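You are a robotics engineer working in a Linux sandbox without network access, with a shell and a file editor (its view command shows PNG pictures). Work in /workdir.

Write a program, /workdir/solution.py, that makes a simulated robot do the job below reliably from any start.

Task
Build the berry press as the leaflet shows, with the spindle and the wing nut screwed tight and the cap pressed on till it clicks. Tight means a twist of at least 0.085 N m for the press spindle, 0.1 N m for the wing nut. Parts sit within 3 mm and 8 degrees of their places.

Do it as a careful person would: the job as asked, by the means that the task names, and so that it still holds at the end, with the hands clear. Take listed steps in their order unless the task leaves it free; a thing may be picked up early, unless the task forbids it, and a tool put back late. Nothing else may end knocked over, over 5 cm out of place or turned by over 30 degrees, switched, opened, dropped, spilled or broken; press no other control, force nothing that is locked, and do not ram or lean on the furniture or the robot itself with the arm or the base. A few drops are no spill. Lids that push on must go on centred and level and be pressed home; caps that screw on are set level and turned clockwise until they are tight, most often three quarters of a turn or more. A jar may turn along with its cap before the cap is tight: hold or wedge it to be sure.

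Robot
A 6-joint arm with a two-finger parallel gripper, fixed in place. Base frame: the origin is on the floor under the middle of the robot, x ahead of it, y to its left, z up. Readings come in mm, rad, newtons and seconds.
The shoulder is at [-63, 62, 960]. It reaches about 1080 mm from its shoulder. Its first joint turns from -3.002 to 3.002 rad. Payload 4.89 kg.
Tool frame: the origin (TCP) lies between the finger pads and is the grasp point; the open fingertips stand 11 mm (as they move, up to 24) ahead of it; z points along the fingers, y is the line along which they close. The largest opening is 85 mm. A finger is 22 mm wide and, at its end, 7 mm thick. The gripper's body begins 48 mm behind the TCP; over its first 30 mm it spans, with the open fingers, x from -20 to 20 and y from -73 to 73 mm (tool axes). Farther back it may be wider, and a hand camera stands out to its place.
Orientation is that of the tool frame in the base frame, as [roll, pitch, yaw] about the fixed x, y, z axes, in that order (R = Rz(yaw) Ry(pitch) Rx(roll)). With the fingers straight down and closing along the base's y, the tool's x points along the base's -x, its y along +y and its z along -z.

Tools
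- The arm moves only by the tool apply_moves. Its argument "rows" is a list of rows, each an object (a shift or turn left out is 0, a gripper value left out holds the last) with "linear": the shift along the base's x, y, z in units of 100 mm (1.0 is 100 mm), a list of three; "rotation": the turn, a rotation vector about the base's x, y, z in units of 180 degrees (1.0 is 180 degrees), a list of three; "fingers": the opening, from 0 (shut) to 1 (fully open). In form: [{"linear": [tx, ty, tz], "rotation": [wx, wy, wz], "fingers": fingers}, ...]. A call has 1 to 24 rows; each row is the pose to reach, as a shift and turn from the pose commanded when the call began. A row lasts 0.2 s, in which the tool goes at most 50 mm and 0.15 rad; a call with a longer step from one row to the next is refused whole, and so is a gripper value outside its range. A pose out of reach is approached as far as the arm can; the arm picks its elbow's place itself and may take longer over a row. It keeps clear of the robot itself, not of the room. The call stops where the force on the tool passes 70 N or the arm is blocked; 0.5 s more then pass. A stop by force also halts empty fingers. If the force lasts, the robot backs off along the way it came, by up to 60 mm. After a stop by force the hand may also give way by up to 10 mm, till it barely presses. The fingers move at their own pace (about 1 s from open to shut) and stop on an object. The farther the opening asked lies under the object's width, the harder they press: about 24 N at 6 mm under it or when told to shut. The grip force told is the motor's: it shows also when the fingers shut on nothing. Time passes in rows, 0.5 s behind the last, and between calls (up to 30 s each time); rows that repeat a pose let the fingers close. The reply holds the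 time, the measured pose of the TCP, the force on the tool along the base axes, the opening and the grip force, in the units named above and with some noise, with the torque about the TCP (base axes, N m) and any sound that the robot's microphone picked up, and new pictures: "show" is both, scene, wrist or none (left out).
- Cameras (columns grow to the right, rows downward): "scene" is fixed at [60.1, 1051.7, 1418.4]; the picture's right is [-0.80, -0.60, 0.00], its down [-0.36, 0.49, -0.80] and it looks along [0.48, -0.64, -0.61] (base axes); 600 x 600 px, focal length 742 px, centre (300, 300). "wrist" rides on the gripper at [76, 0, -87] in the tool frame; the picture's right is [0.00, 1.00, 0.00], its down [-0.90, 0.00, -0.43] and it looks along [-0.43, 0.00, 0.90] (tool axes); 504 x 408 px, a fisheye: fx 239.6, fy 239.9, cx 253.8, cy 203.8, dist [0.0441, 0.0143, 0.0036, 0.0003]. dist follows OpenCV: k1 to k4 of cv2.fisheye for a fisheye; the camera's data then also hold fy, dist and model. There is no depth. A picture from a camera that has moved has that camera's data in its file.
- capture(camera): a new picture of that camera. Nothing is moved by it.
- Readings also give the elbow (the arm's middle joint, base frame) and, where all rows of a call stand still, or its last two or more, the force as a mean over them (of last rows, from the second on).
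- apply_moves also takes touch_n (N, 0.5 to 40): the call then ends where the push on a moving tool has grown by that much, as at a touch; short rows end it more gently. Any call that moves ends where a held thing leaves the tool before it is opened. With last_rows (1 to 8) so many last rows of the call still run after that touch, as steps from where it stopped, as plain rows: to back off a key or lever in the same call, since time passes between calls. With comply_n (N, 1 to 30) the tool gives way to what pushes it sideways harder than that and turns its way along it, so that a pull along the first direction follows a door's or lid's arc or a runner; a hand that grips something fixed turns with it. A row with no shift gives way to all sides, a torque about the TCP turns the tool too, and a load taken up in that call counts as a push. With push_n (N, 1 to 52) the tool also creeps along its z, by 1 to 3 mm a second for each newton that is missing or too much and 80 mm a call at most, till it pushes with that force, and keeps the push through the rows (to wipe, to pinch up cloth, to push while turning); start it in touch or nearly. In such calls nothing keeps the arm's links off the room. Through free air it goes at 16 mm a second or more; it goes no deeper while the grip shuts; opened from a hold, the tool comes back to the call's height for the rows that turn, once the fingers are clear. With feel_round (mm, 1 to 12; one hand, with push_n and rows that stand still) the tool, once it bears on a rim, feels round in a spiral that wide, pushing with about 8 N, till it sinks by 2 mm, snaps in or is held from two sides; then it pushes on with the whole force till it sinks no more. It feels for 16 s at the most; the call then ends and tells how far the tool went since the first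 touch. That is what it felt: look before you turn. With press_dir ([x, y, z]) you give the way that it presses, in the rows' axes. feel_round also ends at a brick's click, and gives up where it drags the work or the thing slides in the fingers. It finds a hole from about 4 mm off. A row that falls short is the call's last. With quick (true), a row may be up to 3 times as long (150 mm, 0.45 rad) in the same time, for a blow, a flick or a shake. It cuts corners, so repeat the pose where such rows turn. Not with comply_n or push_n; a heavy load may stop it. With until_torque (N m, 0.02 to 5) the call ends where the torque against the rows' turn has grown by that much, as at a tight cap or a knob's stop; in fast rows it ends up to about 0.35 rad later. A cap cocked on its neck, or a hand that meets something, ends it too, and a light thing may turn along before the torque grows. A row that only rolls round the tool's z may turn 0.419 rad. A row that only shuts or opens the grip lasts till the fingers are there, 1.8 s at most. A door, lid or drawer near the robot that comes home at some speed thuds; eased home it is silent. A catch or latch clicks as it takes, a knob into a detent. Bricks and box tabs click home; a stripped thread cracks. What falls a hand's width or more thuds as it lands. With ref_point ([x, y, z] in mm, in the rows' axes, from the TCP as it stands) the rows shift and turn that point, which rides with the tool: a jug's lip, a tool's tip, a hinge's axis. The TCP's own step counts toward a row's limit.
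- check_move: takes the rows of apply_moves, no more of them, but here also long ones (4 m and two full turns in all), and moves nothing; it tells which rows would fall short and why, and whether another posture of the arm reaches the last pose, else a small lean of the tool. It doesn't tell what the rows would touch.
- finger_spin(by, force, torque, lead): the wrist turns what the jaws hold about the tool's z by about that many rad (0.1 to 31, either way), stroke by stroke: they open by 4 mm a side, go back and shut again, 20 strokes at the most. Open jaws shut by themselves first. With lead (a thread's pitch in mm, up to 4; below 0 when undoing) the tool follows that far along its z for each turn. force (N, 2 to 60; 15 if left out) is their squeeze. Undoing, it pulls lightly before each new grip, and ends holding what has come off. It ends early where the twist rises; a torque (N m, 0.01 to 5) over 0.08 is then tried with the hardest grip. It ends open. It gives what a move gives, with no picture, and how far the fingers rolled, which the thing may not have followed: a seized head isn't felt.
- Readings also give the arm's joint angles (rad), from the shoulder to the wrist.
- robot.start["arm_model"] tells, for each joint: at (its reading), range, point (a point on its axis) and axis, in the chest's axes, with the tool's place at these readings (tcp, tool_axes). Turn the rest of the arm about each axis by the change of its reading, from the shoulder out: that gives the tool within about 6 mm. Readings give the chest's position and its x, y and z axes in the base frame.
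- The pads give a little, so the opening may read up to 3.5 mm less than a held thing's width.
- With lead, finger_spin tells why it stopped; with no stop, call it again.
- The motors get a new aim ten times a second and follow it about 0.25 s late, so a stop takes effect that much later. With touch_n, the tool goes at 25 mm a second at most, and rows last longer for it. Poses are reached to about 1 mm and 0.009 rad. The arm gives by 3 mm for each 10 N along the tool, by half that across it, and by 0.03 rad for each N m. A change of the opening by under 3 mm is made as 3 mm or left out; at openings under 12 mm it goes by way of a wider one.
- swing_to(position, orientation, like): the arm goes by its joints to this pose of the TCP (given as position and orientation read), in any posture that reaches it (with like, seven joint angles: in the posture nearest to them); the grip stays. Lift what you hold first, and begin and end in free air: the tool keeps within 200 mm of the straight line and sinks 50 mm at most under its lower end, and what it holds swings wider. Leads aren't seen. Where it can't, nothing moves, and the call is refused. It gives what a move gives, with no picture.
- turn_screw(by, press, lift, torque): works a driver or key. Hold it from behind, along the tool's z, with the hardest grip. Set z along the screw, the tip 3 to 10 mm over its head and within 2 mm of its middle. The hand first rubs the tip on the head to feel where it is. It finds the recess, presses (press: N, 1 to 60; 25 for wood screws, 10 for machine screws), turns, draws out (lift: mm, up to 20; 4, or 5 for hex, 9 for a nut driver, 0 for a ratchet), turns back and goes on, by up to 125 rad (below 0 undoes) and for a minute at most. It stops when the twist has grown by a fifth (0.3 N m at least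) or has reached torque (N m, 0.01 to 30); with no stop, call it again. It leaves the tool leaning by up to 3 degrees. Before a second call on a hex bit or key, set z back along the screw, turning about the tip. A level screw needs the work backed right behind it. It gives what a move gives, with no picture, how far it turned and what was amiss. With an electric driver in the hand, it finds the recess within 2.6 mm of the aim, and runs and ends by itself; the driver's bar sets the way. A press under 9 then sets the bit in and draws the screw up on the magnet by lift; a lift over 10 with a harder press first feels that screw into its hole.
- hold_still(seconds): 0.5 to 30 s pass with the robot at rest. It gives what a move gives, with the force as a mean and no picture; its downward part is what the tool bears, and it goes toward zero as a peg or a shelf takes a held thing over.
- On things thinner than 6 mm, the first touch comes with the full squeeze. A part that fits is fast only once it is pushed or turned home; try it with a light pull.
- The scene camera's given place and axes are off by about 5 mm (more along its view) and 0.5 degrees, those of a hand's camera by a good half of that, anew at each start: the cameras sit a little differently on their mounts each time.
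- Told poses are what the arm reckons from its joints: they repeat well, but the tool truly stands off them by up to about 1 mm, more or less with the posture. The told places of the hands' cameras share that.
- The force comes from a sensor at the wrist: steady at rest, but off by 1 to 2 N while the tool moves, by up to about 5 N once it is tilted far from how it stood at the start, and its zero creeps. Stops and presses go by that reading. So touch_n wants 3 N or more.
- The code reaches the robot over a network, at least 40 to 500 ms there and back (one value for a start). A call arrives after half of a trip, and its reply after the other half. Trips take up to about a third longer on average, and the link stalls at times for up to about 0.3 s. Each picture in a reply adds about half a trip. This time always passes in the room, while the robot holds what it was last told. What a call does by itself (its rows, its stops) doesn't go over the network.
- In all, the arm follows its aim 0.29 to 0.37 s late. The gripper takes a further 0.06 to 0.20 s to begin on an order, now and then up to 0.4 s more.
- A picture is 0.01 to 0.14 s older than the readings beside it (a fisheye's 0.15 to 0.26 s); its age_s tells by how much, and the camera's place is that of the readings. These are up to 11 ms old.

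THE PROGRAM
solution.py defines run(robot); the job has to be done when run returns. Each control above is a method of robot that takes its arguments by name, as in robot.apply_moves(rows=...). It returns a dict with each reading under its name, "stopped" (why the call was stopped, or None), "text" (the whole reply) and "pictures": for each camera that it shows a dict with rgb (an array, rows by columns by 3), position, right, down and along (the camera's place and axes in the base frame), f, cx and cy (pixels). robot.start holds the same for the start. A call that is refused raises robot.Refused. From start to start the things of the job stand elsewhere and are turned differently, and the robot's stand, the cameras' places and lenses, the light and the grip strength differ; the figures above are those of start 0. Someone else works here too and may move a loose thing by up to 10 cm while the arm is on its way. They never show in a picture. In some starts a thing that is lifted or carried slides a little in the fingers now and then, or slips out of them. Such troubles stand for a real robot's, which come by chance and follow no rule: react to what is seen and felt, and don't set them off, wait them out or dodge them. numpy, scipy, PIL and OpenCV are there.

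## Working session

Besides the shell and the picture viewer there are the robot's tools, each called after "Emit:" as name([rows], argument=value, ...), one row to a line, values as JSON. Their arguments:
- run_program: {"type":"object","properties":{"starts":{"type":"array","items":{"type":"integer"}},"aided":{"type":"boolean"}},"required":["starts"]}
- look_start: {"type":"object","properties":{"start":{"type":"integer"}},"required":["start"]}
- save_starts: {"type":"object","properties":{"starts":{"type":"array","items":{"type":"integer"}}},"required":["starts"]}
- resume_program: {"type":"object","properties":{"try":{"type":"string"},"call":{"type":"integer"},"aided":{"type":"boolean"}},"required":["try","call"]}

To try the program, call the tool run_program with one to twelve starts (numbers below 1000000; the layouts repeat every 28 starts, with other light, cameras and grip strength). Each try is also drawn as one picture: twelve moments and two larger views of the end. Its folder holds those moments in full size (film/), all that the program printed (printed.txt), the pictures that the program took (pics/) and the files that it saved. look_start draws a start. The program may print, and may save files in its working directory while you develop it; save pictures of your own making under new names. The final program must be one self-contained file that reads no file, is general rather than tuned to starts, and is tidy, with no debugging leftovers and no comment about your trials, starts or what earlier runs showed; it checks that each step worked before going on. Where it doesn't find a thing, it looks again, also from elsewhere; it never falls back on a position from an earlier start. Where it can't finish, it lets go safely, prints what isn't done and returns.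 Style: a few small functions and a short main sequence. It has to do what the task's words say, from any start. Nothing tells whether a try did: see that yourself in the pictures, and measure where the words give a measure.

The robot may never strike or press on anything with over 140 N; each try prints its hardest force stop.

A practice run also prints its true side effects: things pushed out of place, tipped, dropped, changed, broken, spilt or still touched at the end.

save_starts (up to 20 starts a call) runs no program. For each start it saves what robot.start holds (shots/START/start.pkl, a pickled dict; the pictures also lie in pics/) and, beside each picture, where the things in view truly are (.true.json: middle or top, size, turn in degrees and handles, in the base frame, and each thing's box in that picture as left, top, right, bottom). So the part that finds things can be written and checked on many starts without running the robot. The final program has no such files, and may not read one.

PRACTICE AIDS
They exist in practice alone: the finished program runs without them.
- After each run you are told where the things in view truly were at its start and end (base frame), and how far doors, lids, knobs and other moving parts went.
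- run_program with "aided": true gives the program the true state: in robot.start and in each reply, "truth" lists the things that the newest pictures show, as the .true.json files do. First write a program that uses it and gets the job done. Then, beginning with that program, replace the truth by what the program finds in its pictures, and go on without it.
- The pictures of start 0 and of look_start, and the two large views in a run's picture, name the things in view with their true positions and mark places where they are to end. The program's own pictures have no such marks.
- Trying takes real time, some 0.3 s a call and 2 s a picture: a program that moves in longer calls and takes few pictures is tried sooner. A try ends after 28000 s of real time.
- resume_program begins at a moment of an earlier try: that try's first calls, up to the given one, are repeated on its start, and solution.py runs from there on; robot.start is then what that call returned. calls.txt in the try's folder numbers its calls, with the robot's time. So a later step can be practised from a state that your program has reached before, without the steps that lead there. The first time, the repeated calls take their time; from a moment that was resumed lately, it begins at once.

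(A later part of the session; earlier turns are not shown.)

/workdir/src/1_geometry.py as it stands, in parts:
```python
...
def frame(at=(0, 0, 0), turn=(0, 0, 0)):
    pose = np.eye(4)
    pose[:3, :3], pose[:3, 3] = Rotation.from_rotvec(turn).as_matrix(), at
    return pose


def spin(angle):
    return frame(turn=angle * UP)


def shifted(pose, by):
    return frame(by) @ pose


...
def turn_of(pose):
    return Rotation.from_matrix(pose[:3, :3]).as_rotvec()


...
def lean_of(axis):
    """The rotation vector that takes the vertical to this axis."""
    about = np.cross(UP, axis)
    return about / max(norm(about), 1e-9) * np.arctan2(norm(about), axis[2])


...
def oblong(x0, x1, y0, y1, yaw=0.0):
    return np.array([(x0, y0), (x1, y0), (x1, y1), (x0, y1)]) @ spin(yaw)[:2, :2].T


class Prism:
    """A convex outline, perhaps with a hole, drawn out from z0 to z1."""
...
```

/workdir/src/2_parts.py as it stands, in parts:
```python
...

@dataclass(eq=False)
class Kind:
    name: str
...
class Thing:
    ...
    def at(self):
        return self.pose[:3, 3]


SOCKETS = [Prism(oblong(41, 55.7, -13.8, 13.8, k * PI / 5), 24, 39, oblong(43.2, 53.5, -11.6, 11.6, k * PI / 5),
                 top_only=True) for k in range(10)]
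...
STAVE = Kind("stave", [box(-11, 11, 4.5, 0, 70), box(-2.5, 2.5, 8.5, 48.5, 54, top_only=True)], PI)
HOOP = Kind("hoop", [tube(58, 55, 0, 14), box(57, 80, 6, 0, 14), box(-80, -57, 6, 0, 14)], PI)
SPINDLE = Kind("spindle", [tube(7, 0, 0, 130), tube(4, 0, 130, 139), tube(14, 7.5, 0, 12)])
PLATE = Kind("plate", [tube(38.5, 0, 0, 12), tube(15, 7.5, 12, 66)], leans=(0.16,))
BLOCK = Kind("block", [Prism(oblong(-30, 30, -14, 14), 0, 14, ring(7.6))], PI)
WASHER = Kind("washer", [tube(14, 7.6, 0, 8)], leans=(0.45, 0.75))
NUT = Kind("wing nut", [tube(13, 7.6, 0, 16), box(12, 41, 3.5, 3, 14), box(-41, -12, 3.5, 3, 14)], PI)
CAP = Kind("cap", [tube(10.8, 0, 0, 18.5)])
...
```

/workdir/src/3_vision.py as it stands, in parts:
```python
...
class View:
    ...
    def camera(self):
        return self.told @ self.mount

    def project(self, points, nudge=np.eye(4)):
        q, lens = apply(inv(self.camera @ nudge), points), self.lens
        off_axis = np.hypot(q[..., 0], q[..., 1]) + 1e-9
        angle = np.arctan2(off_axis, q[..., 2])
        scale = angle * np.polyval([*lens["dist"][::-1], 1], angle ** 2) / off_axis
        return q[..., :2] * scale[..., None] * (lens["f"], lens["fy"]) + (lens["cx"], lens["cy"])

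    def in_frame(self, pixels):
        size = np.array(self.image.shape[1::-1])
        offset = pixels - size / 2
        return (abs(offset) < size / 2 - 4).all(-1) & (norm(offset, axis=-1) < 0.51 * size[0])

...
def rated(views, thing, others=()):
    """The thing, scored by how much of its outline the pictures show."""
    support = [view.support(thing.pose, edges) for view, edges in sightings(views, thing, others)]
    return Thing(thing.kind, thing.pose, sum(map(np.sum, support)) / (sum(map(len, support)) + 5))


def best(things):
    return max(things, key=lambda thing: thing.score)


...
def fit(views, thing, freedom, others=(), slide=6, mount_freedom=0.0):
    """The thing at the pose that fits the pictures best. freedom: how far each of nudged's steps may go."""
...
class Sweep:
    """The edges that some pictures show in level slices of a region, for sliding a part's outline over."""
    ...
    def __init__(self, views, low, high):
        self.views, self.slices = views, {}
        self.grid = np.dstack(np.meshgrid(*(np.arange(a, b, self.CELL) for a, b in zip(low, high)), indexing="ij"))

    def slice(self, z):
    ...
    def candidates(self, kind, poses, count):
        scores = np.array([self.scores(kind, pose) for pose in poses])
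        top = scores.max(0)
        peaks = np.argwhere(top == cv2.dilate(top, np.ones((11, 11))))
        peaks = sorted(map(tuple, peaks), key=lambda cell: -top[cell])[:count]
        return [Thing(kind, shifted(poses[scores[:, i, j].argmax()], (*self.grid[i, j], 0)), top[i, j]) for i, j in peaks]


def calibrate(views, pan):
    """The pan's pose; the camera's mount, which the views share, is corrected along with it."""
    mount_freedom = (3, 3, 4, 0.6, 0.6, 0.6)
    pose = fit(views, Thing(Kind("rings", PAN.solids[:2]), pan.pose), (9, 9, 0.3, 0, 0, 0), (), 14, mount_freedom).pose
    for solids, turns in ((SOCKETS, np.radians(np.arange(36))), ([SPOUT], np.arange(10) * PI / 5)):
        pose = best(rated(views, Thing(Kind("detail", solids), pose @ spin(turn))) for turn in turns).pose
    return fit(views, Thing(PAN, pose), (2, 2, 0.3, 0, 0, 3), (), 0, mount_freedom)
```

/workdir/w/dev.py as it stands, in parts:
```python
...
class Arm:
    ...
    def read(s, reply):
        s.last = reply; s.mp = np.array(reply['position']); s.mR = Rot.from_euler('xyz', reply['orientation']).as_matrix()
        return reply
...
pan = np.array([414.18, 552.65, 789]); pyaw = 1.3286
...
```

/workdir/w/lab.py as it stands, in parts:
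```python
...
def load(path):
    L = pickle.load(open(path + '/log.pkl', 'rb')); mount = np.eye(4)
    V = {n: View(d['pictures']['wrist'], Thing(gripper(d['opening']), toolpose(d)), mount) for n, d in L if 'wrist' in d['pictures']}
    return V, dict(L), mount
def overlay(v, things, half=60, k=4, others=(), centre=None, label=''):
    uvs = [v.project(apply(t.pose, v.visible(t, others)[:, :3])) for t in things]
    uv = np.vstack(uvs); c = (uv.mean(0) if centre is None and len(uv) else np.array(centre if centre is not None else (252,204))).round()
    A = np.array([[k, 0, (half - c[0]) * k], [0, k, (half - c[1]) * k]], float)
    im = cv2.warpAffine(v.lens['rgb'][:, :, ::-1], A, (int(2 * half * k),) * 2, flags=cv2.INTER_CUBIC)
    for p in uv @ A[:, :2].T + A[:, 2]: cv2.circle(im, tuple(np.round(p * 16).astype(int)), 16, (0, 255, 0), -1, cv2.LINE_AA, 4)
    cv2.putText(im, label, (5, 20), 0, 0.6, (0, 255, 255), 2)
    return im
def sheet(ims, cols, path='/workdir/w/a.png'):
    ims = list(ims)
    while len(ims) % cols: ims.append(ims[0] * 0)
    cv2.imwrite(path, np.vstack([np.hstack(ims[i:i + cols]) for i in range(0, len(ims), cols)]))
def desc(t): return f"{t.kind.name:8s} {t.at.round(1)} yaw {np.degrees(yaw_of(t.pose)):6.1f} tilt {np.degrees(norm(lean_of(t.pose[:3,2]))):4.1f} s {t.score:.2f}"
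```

View /workdir/w/a.png

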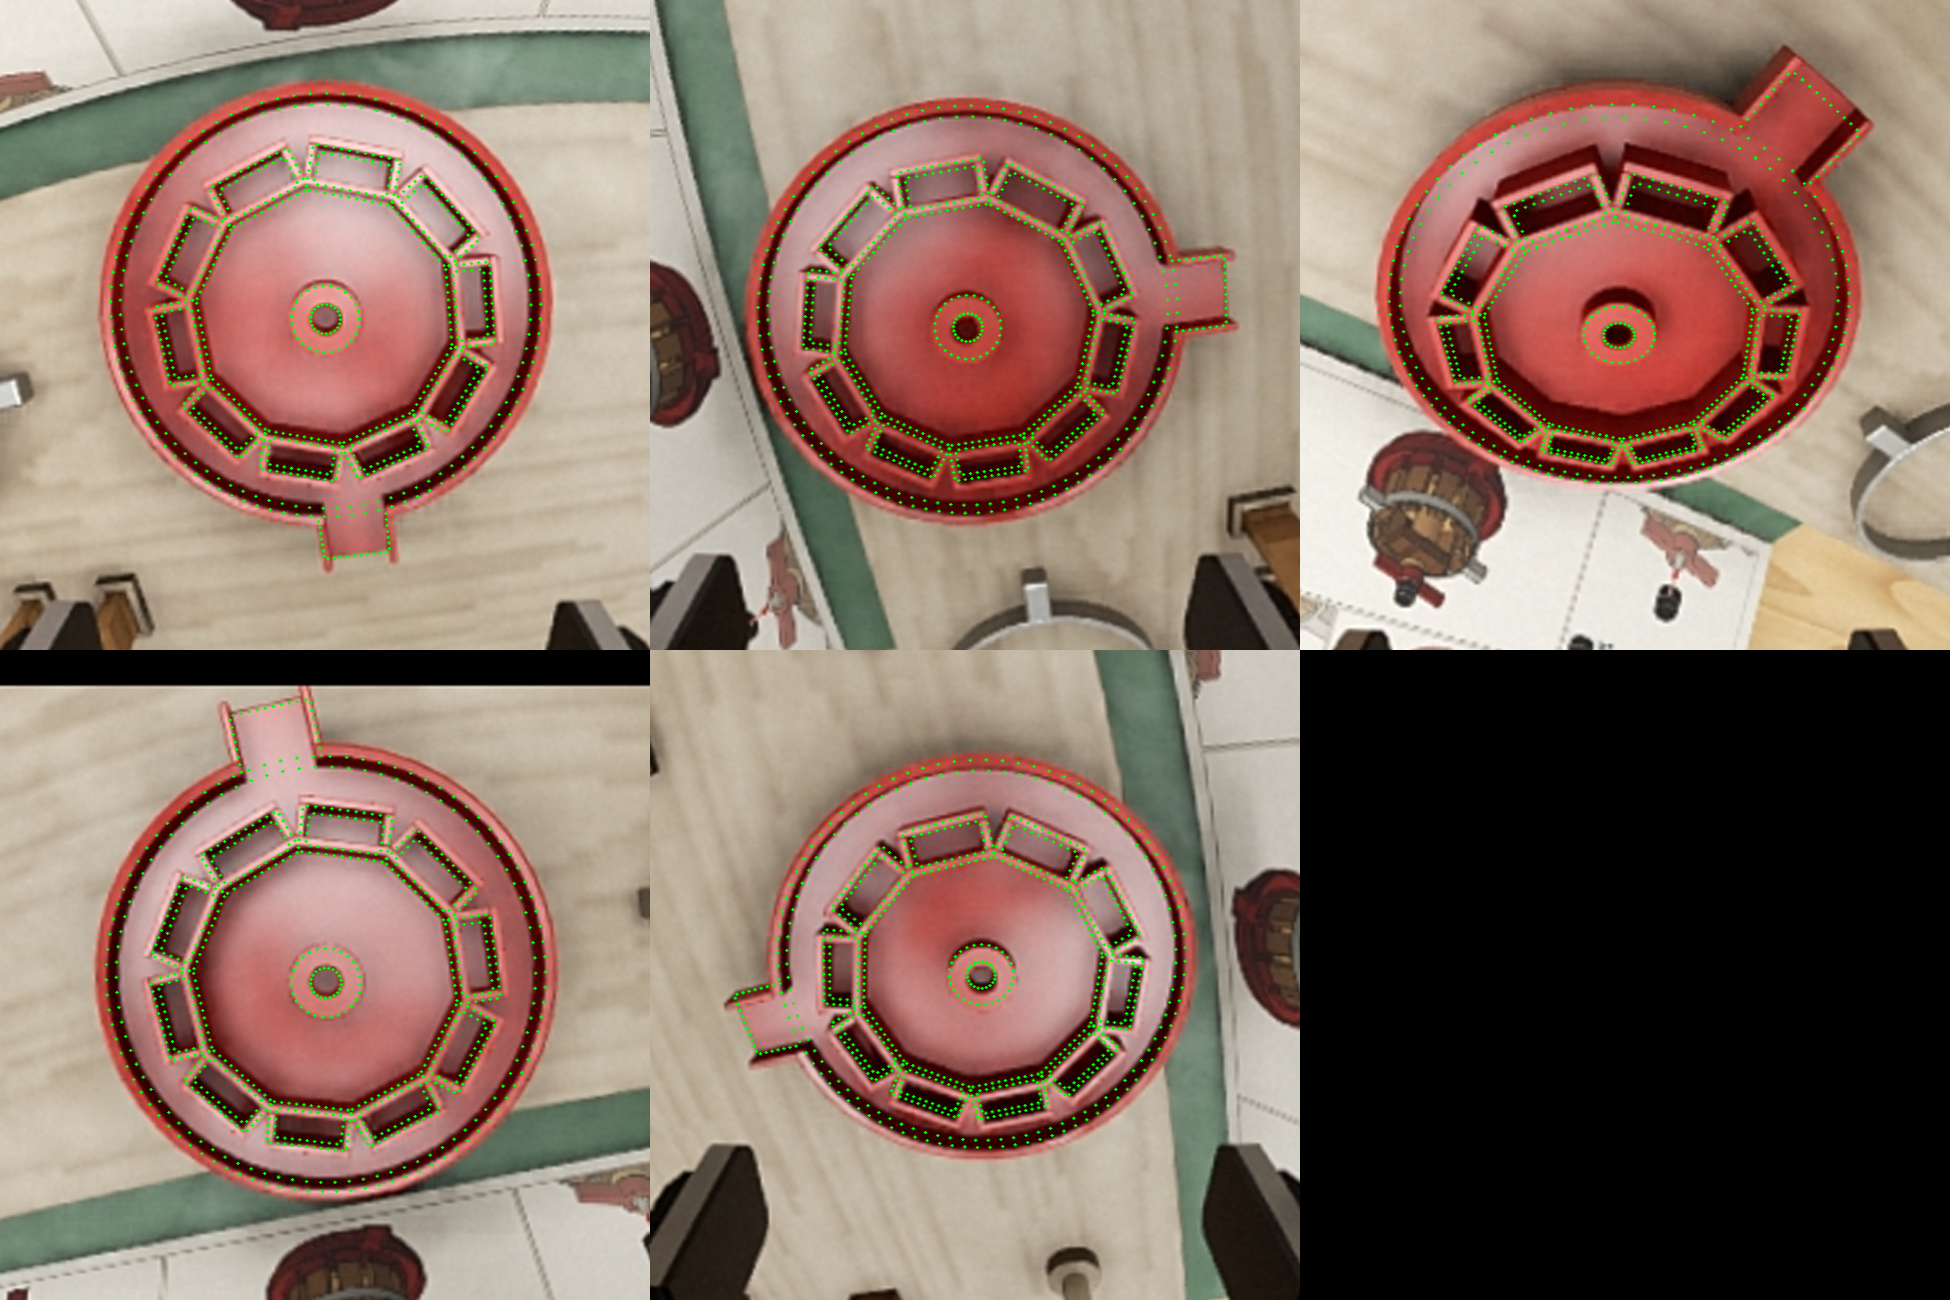

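```bash
cd /workdir; python3 - <<'E'
p='src/3_vision.py'; s=open(p).read()
s=s[:s.index('def calibrate')]+'''def calibrate(views, pan):
    """The pan's pose; the camera's mount, which the views share, is corrected along with it."""
    mount, mount_freedom, trials = views[0].mount, (3, 3, 3, 0.6, 0.6, 0.6), []
    for ahead in range(-15, 16, 5):
        mount[:] = frame((0, 0, ahead))
        rings = fit(views, Thing(Kind("rings", PAN.solids[:2]), pan.pose), (9, 9, 0.3, 0, 0, 0), (), 14, mount_freedom)
        pose = rings.pose
        for solids, turns in ((SOCKETS, np.radians(np.arange(0, 36, 1.5))), ([SPOUT], np.arange(10) * PI / 5)):
            pose = best(rated(views[:2], Thing(Kind("detail", solids), pose @ spin(turn))) for turn in turns).pose
        trials.append((fit(views, Thing(PAN, pose), (2, 2, 0.3, 0, 0, 3), (), 0, mount_freedom), mount.copy()))
    pan, mount[:] = max(trials, key=lambda trial: trial[0].score)
    return pan


def nearest_views(views, thing, count=3):
    def merit(view):
        pixel = view.project(thing.at + 20 * UP)
        return norm(view.camera[:3, 3] - thing.at) + 1e3 * (not view.in_frame(pixel) or pixel[1] > 235)
    return sorted(views, key=merit)[:count]


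def resting_poses(kind):
    turns = np.arange(0, kind.period, PI / 24) if kind.period else [0]
    flat = [frame((0, 0, z), turn * UP) for z in (TABLE, BOARD_TOP) for turn in turns]
    return flat + [spin(turn) @ frame((0, 0, TABLE + 6), (lean, 0, 0)) for lean in kind.leans for turn in np.arange(8) * PI / 4]


def search(sweep, kind, others, count=6):
    """Places where the pictures show a part of this kind, the likeliest first."""
    found = []
    for guess in sweep.candidates(kind, resting_poses(kind), count):
        tilt = 8 if kind.leans or kind.period else 0
        found.append(fit(nearest_views(sweep.views, guess), guess, (5, 5, 3, tilt, tilt, 8 * bool(kind.period)), others, 3))
    return sorted(found, key=lambda thing: -thing.score)
'''
s=s.replace('''        self.grid = np.dstack(np.meshgrid(*(np.arange(a, b, self.CELL) for a, b in zip(low, high)), indexing="ij"))
''','''        lines = [a + self.CELL * np.arange((b - a) // (4 * self.CELL) * 4) for a, b in zip(low, high)]
        self.grid = np.dstack(np.meshgrid(*lines, indexing="ij"))
''')
open(p,'w').write(s)
p='src/2_parts.py'; s=open(p).read()
s=s.replace("@dataclass(eq=False)\nclass Kind","TABLE, BOARD_TOP = 740.0, 750.0\n\n\n@dataclass(eq=False)\nclass Kind")
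s=s.replace('HOOP = Kind','RACKED = Kind("stave", STAVE.solids + [Prism(oblong(-16, 16, -9.5, 9.5), 0, 8, top_only=True)], PI)\nHOOP = Kind')
open(p,'w').write(s)
E
cat > w/t15.py <<'E'
exec(open('/workdir/w/lab.py').read())
out=[]
for s in (1,2,3,4,8,11):
    V,L,mount=load(f'runs/016_start{s}'); t=[t for t in L['start']['truth'] if 'pan' in t['name']][0]
    yaw=np.radians(t['yaw']); true=frame((*t['centre'][:2],750),yaw*UP)@frame((0,10,0))
    vs=[V[f'pan{k}'] for k in range(5)]; t0=time.time()
    p=calibrate(vs,Thing(PAN,shifted(true,(2,4,0))@spin(1)))
    print(s,true[:2,3],t['yaw'],desc(p),mount[:3,3],turn_of(mount)*100,round(time.time()-t0,2))
    pickle.dump((mount,p.pose),open(f'w/cal{s}.pkl','wb'))
    sw=Sweep([V[f's{k}'] for k in range(11)],(200,-100),(790,1000))
    for kind,n in ((HOOP,1),(RACKED,10),(SPINDLE,1),(PLATE,1),(BLOCK,2),(NUT,1),(CAP,1),(WASHER,1)):
        t0=time.time()
        c=search(sw,kind,[],2*n+4)[:n+2]
        tr=[t for t in L['start']['truth'] if kind.name in t['name']]
        print('   ',kind.name,round(time.time()-t0,1),' '.join(('*' if any(norm(x.at[:2]-t['centre'][:2])<7 for t in tr) else '')+(f'{x.at[0]:.0f},{x.at[1]:.0f},{x.at[2]:.0f}/{np.degrees(norm(lean_of(x.pose[:3,2]))):.0f}:' if n<10 else '')+f'{x.score:.2f}' for x in c))
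        if s in (4,11,3): out.append(overlay(nearest_views(sw.views,c[0])[0],c[:1],41,3))
sheet(out,8)
E
python3 w/t15.py
```

```text
1 [395.51 598.09] -72.0 pan      [395.8 598.8 749.7] yaw  -72.3 tilt  0.0 s 0.58 [ 2.06  3.9  -0.29] [-0.24 -0.   -0.03] 4.25
    hoop 2.1 *547,811,748/1:0.50 387,617,749/1:0.20 403,617,751/3:0.16
    stave 2.6 *0.42 *0.40 *0.40 *0.40 *0.38 *0.37 *0.30 *0.29 0.17 0.13 0.13 0.12
    spindle 1.1 561,430,750/0:0.46 352,301,746/0:0.19 380,406,750/0:0.15
    plate 1.7 *556,310,749/0:0.65 391,597,752/12:0.17 530,796,747/6:0.14
    block 1.0 *380,406,749/1:0.58 *450,406,749/2:0.53 464,179,744/6:0.28 350,301,745/8:0.27
    wing nut 1.5 462,180,742/7:0.47 350,302,744/10:0.30 342,355,752/4:0.23
    cap 0.3 343,356,749/0:0.72 350,304,741/0:0.46 464,180,745/0:0.33
    washer 0.7 *351,301,749/3:0.61 464,179,748/10:0.41 380,405,754/8:0.37
2 [547.66 535.  ] -60.0 pan      [547.4 535.4 749.7] yaw  -59.6 tilt  0.0 s 0.54 [ 3.56 -1.7  -2.01] [ 0.05  0.25 -0.19] 4.44
    hoop 2.2 *645,761,748/0:0.52 560,551,752/1:0.20 537,548,755/1:0.19
    stave 2.8 *0.47 *0.42 *0.41 *0.40 *0.38 *0.37 *0.36 *0.32 *0.28 0.19 0.15 0.13
    spindle 1.2 660,381,750/0:0.52 436,296,746/0:0.28 549,355,750/0:0.18
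    plate 1.9 *628,131,746/10:0.65 551,540,751/2:0.16 625,746,749/10:0.12
    block 1.0 *445,359,749/2:0.57 *550,355,749/1:0.55 437,296,745/4:0.32 396,589,741/3:0.31
    wing nut 1.5 432,244,750/2:0.48 435,296,742/3:0.31 495,152,745/7:0.28
    cap 0.4 494,154,750/0:0.68 435,299,745/0:0.46 432,241,749/0:0.37
    washer 0.8 *436,296,749/4:0.70 496,155,754/10:0.43 434,243,757/10:0.42
3 [543. 615.] -90.0 pan      [543.9 615.1 749.7] yaw  -90.2 tilt  0.0 s 0.59 [ 1.84  0.39 -4.18] [-0.13 -0.02  0.35] 4.75
    hoop 2.0 *546,810,748/0:0.52 559,632,750/1:0.19 535,633,751/4:0.17
    stave 2.6 *0.44 *0.44 *0.44 *0.43 *0.42 *0.38 *0.38 *0.36 *0.32 0.13 0.13 0.12
    spindle 1.0 561,430,749/0:0.48 359,237,753/0:0.18 526,192,745/0:0.14
    plate 1.5 *556,310,749/0:0.69 549,621,748/9:0.19 681,454,745/10:0.15
    block 0.9 *341,422,749/1:0.56 *451,405,749/2:0.55 359,237,751/2:0.28 637,391,736/11:0.27
    wing nut 1.3 358,237,750/4:0.51 648,627,741/11:0.23 526,193,738/3:0.21
    cap 0.3 433,132,739/0:0.76 529,191,734/0:0.38 357,238,748/0:0.32
    washer 0.6 *526,193,744/4:0.49 434,135,744/33:0.38 360,237,755/10:0.38
4 [654. 557.] -90.0 pan      [654.1 557.3 749.8] yaw  -90.1 tilt  0.0 s 0.61 [-0.01 -0.11  8.8 ] [ 0.64  0.26 -0.14] 3.8
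    hoop 1.8 *645,761,749/0:0.54 679,574,752/3:0.19 649,573,755/2:0.18
    stave 2.4 *0.49 *0.41 *0.41 *0.41 *0.37 *0.37 *0.36 *0.35 *0.31 0.22 0.16 0.13
    spindle 1.0 660,381,750/0:0.54 460,230,753/0:0.18 618,98,737/0:0.15
    plate 1.5 *507,122,745/9:0.62 659,556,741/9:0.13 629,746,744/10:0.12
    block 0.8 *443,388,749/0:0.57 *550,356,749/1:0.55 397,560,739/2:0.32 460,230,751/0:0.30
    wing nut 1.2 460,231,749/1:0.49 751,684,737/10:0.25 552,193,746/5:0.21
    cap 0.3 551,196,749/0:0.74 459,232,755/0:0.30 613,98,756/0:0.29
    washer 0.6 *618,98,739/1:0.55 460,230,756/7:0.36 550,193,755/4:0.36
8 [532.39 538.1 ] -172.0 pan      [532.6 538.1 749.4] yaw -171.9 tilt  0.0 s 0.60 [-0.61 -0.09 -2.51] [0.11 0.23 0.01] 3.69
    hoop 1.9 *546,760,749/0:0.55 519,550,756/3:0.21 544,552,752/2:0.20
    stave 2.1 *0.45 *0.42 *0.40 *0.39 *0.39 *0.36 *0.33 *0.32 *0.31 *0.27 0.13 0.13
    spindle 0.8 561,379,750/0:0.49 558,144,737/0:0.19 381,235,753/0:0.17
    plate 1.5 *431,109,739/0:0.68 532,542,750/8:0.13 532,744,747/6:0.13
    block 0.9 *380,354,748/2:0.62 *451,354,749/2:0.56 381,234,750/2:0.30 450,195,750/5:0.21
    wing nut 1.4 381,235,750/1:0.56 646,537,743/10:0.29 558,147,737/1:0.24
    cap 0.3 451,195,748/0:0.72 554,143,738/0:0.40 559,375,751/0:0.35
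    washer 0.7 *558,147,746/31:0.50 453,196,754/7:0.39 381,235,754/8:0.39
11 [565. 520.] -90.0 pan      [564.7 520.3 749.9] yaw  -89.9 tilt  0.0 s 0.55 [ 1.07  0.09 -1.76] [-0.17  0.33  0.28] 4.34
    hoop 2.1 *595,761,749/0:0.51 552,537,752/1:0.21 572,503,753/1:0.18
    stave 2.7 *0.39 *0.38 *0.37 *0.35 *0.33 *0.33 *0.33 *0.32 *0.31 *0.31 0.27 0.19
    spindle 1.0 610,381,750/0:0.48 390,287,754/0:0.21 423,145,741/0:0.14
    plate 1.6 *606,261,749/0:0.70 568,522,751/1:0.17 581,746,745/8:0.13
    block 0.9 *501,355,750/3:0.57 *430,355,750/2:0.56 390,286,750/4:0.35 346,602,741/7:0.31
    wing nut 1.4 390,287,750/2:0.56 377,418,748/2:0.28 422,147,740/3:0.25
    cap 0.3 526,77,739/0:0.77 391,289,748/0:0.35 419,147,736/0:0.32
    washer 0.7 390,286,755/8:0.47 530,77,744/28:0.40 431,356,755/6:0.35
```

View /workdir/w/a.png

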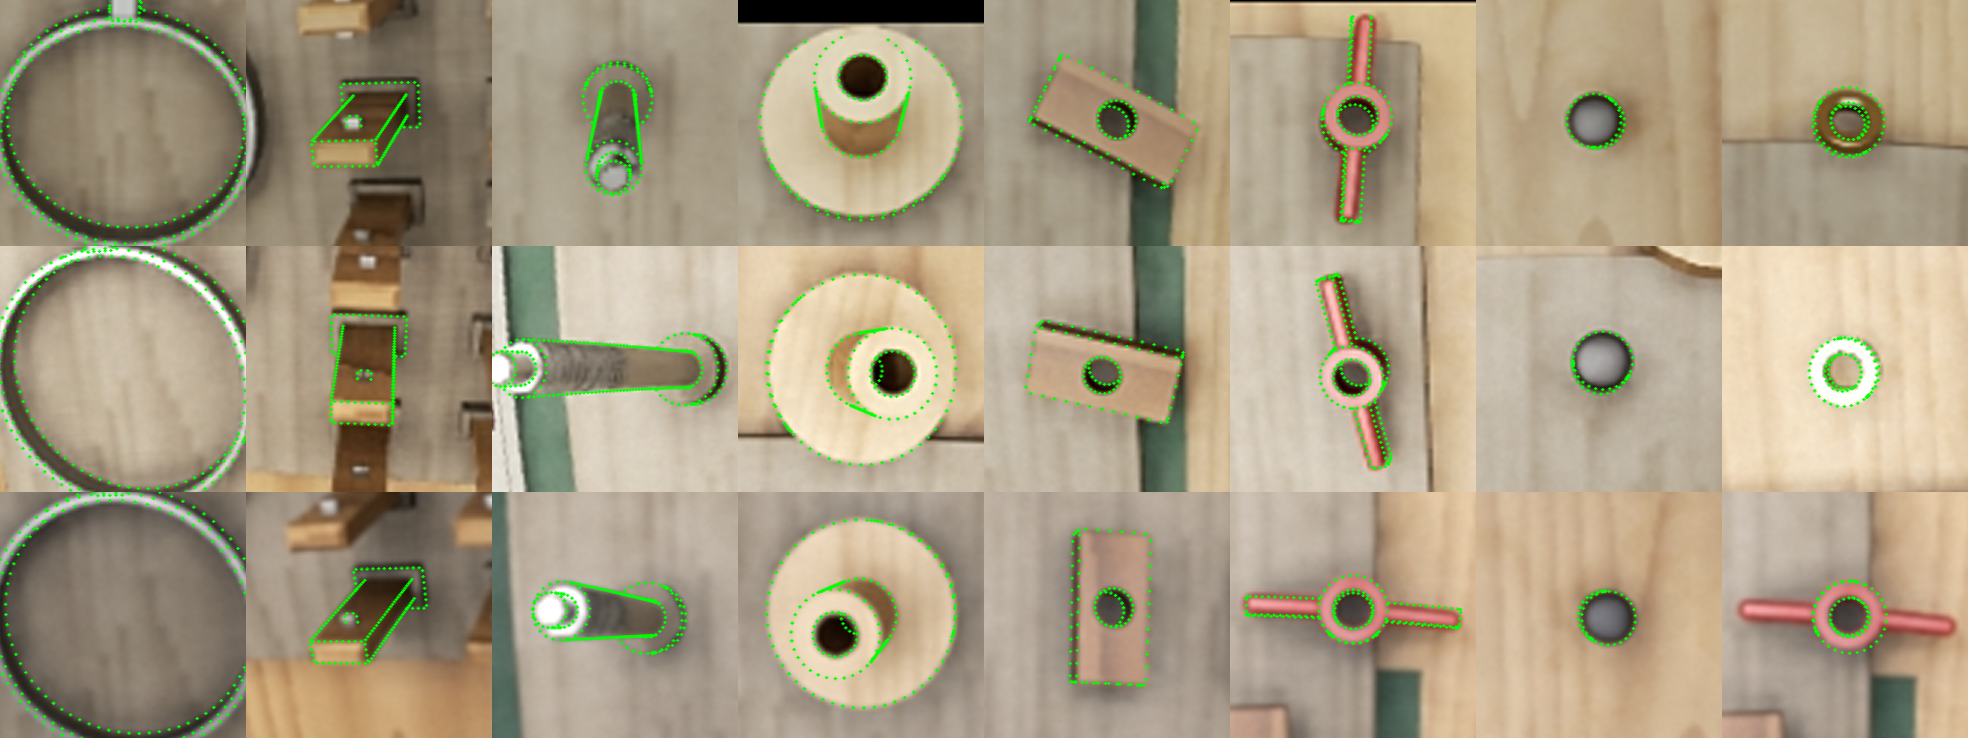

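```bash
cd /workdir && cat src/1_geometry.py src/2_parts.py
```

```text
"""Builds the berry press: parts are found by fitting their edges to the wrist camera's pictures."""
from dataclasses import dataclass, field

import cv2
import numpy as np
from numpy.linalg import inv, norm
from scipy.spatial.transform import Rotation

PI = np.pi
UP = np.array([0.0, 0.0, 1.0])


# ---------------------------------------------------------------- geometry (mm, rad, 4 x 4 poses)

def frame(at=(0, 0, 0), turn=(0, 0, 0)):
    pose = np.eye(4)
    pose[:3, :3], pose[:3, 3] = Rotation.from_rotvec(turn).as_matrix(), at
    return pose


def spin(angle):
    return frame(turn=angle * UP)


def shifted(pose, by):
    return frame(by) @ pose


def apply(pose, points):
    return np.asarray(points) @ pose[:3, :3].T + pose[:3, 3]


def turn_of(pose):
    return Rotation.from_matrix(pose[:3, :3]).as_rotvec()


def wrap(angle, period=2 * PI):
    return (angle + period / 2) % period - period / 2


def lean_of(axis):
    """The rotation vector that takes the vertical to this axis."""
    about = np.cross(UP, axis)
    return about / max(norm(about), 1e-9) * np.arctan2(norm(about), axis[2])


def yaw_of(pose):
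    return turn_of(frame(turn=-lean_of(pose[:3, 2])) @ pose)[2]


def ring(radius):
    angles = np.linspace(0, 2 * PI, int(16 + radius), endpoint=False)
    return radius / np.cos(angles[1] / 2) * np.c_[np.cos(angles), np.sin(angles)]


def oblong(x0, x1, y0, y1, yaw=0.0):
    return np.array([(x0, y0), (x1, y0), (x1, y1), (x0, y1)]) @ spin(yaw)[:2, :2].T


class Prism:
    """A convex outline, perhaps with a hole, drawn out from z0 to z1."""

    def __init__(self, outline, z0, z1, hole=None, top_only=False):
        self.outline, self.z0, self.z1, self.top_only = outline, z0, z1, top_only
        self.normals, self.offsets = self.sides(outline)
        self.hole = None if hole is None else self.sides(hole)
        self.spacing = np.clip(np.ptp(outline, axis=0).max() / 12, 2.5, 15)
        rims = [(np.c_[o, np.full(len(o), z)]) for o in (outline, hole) if o is not None
                for z in ([z1] if top_only else [z0, z1])]
        self.rims = np.vstack([self.along(a, b) for rim in rims for a, b in zip(rim, np.roll(rim, -1, 0))])

    @staticmethod
    def sides(outline):
        step = np.roll(outline, -1, 0) - outline
        normals = np.c_[step[:, 1], -step[:, 0]] / norm(step, axis=1)[:, None]
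        return normals, (normals * outline).sum(1)

    def along(self, a, b):
        count = max(1, round(norm(b - a) / self.spacing))
        points = a + (b - a) * (np.arange(count)[:, None] + 0.5) / count
        return np.c_[points, np.tile((b - a) / norm(b - a), (count, 1))]

    def edges(self, eye):
        """Points and directions of the edges and the silhouette."""
        facing = self.normals @ eye[:2] > self.offsets
        upright = (facing != np.roll(facing, 1)) | (len(facing) == 4)
        corners = [] if self.top_only else self.outline[upright]
        return np.vstack([self.rims] + [self.along(np.r_[c, self.z0], np.r_[c, self.z1]) for c in corners])

    def hides(self, points, eye, slack=0.2):
        ray = eye - points
        rate = np.c_[ray[:, :2] @ self.normals.T, ray[:, 2], -ray[:, 2]] + 1e-9
        reach = -(self.excess(points) + slack) / rate
        enter = np.where(rate < 0, reach, 0).max(1).clip(0)
        leave = np.where(rate > 0, reach, 1).min(1).clip(None, 1)
        if self.hole is None:
            return enter < leave
        walls = [((points + ray * t[:, None])[:, :2] @ self.hole[0].T - self.hole[1]).max(1) for t in (enter, leave)]
        return (enter < leave) & (np.maximum(*walls) > slack)

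    def excess(self, points):
        return np.c_[points[:, :2] @ self.normals.T - self.offsets, points[:, 2] - self.z1, self.z0 - points[:, 2]]


def tube(radius, bore, z0, z1, **options):
    return Prism(ring(radius), z0, z1, ring(bore) if bore else None, **options)


def box(x0, x1, half_width, z0, z1, **options):
    return Prism(oblong(x0, x1, -half_width, half_width), z0, z1, **options)


# ---------------------------------------------------------------- the kit (origins: middle of the underside)

TABLE, BOARD_TOP = 740.0, 750.0


@dataclass(eq=False)
class Kind:
    name: str
    solids: list
    period: float = 0.0             # the turn about z after which it looks the same; 0 if it is round
    leans: tuple = ()               # tilts at which it may rest against the board's edge


@dataclass(eq=False)
class Thing:
    kind: Kind
    pose: np.ndarray
    score: float = 0.0

    @property
    def at(self):
        return self.pose[:3, 3]


SOCKETS = [Prism(oblong(41, 55.7, -13.8, 13.8, k * PI / 5), 24, 39, oblong(43.2, 53.5, -11.6, 11.6, k * PI / 5),
                 top_only=True) for k in range(10)]
SPOUT = Prism(oblong(-13, 13, -94, -73), 20, 31, top_only=True)
PAN = Kind("pan", [tube(74.3, 70.7, 0, 34, top_only=True), tube(11.4, 5, 20, 34, top_only=True),
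                   SPOUT] + SOCKETS, 2 * PI)
BOARD = Kind("board", [box(-140, 140, 385, 0, 10, top_only=True)], PI)
STAVE = Kind("stave", [box(-11, 11, 4.5, 0, 70), box(-2.5, 2.5, 8.5, 48.5, 54, top_only=True)], PI)
RACKED = Kind("stave", STAVE.solids + [Prism(oblong(-16, 16, -9.5, 9.5), 0, 8, top_only=True)], PI)
HOOP = Kind("hoop", [tube(58, 55, 0, 14), box(57, 80, 6, 0, 14), box(-80, -57, 6, 0, 14)], PI)
SPINDLE = Kind("spindle", [tube(7, 0, 0, 130), tube(4, 0, 130, 139), tube(14, 7.5, 0, 12)])
PLATE = Kind("plate", [tube(38.5, 0, 0, 12), tube(15, 7.5, 12, 66)], leans=(0.16,))
BLOCK = Kind("block", [Prism(oblong(-30, 30, -14, 14), 0, 14, ring(7.6))], PI)
WASHER = Kind("washer", [tube(14, 7.6, 0, 8)], leans=(0.45, 0.75))
NUT = Kind("wing nut", [tube(13, 7.6, 0, 16), box(12, 41, 3.5, 3, 14), box(-41, -12, 3.5, 3, 14)], PI)
CAP = Kind("cap", [tube(10.8, 0, 0, 18.5)])


def fingertips(opening):
    """How far the fingertips stand ahead of the TCP."""
    return np.interp(opening, [0, 20, 40, 60, 85], [24, 23.7, 22, 19, 11])


def gripper(opening):
    tip, inner = fingertips(opening), opening / 2
    halves = [(11, inner, inner + 8, tip - 22, tip), (11, inner, inner + 15, tip - 40, tip - 22),
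              (19, inner + 2, max(inner + 30, 64), -62, tip - 38)]
    fingers = [Prism(oblong(-x, x, y0, y1, yaw), z0, z1) for x, y0, y1, z0, z1 in halves for yaw in (0, PI)]
    return Kind("gripper", fingers + [box(-20, 20, 45, -80, -48)])
```

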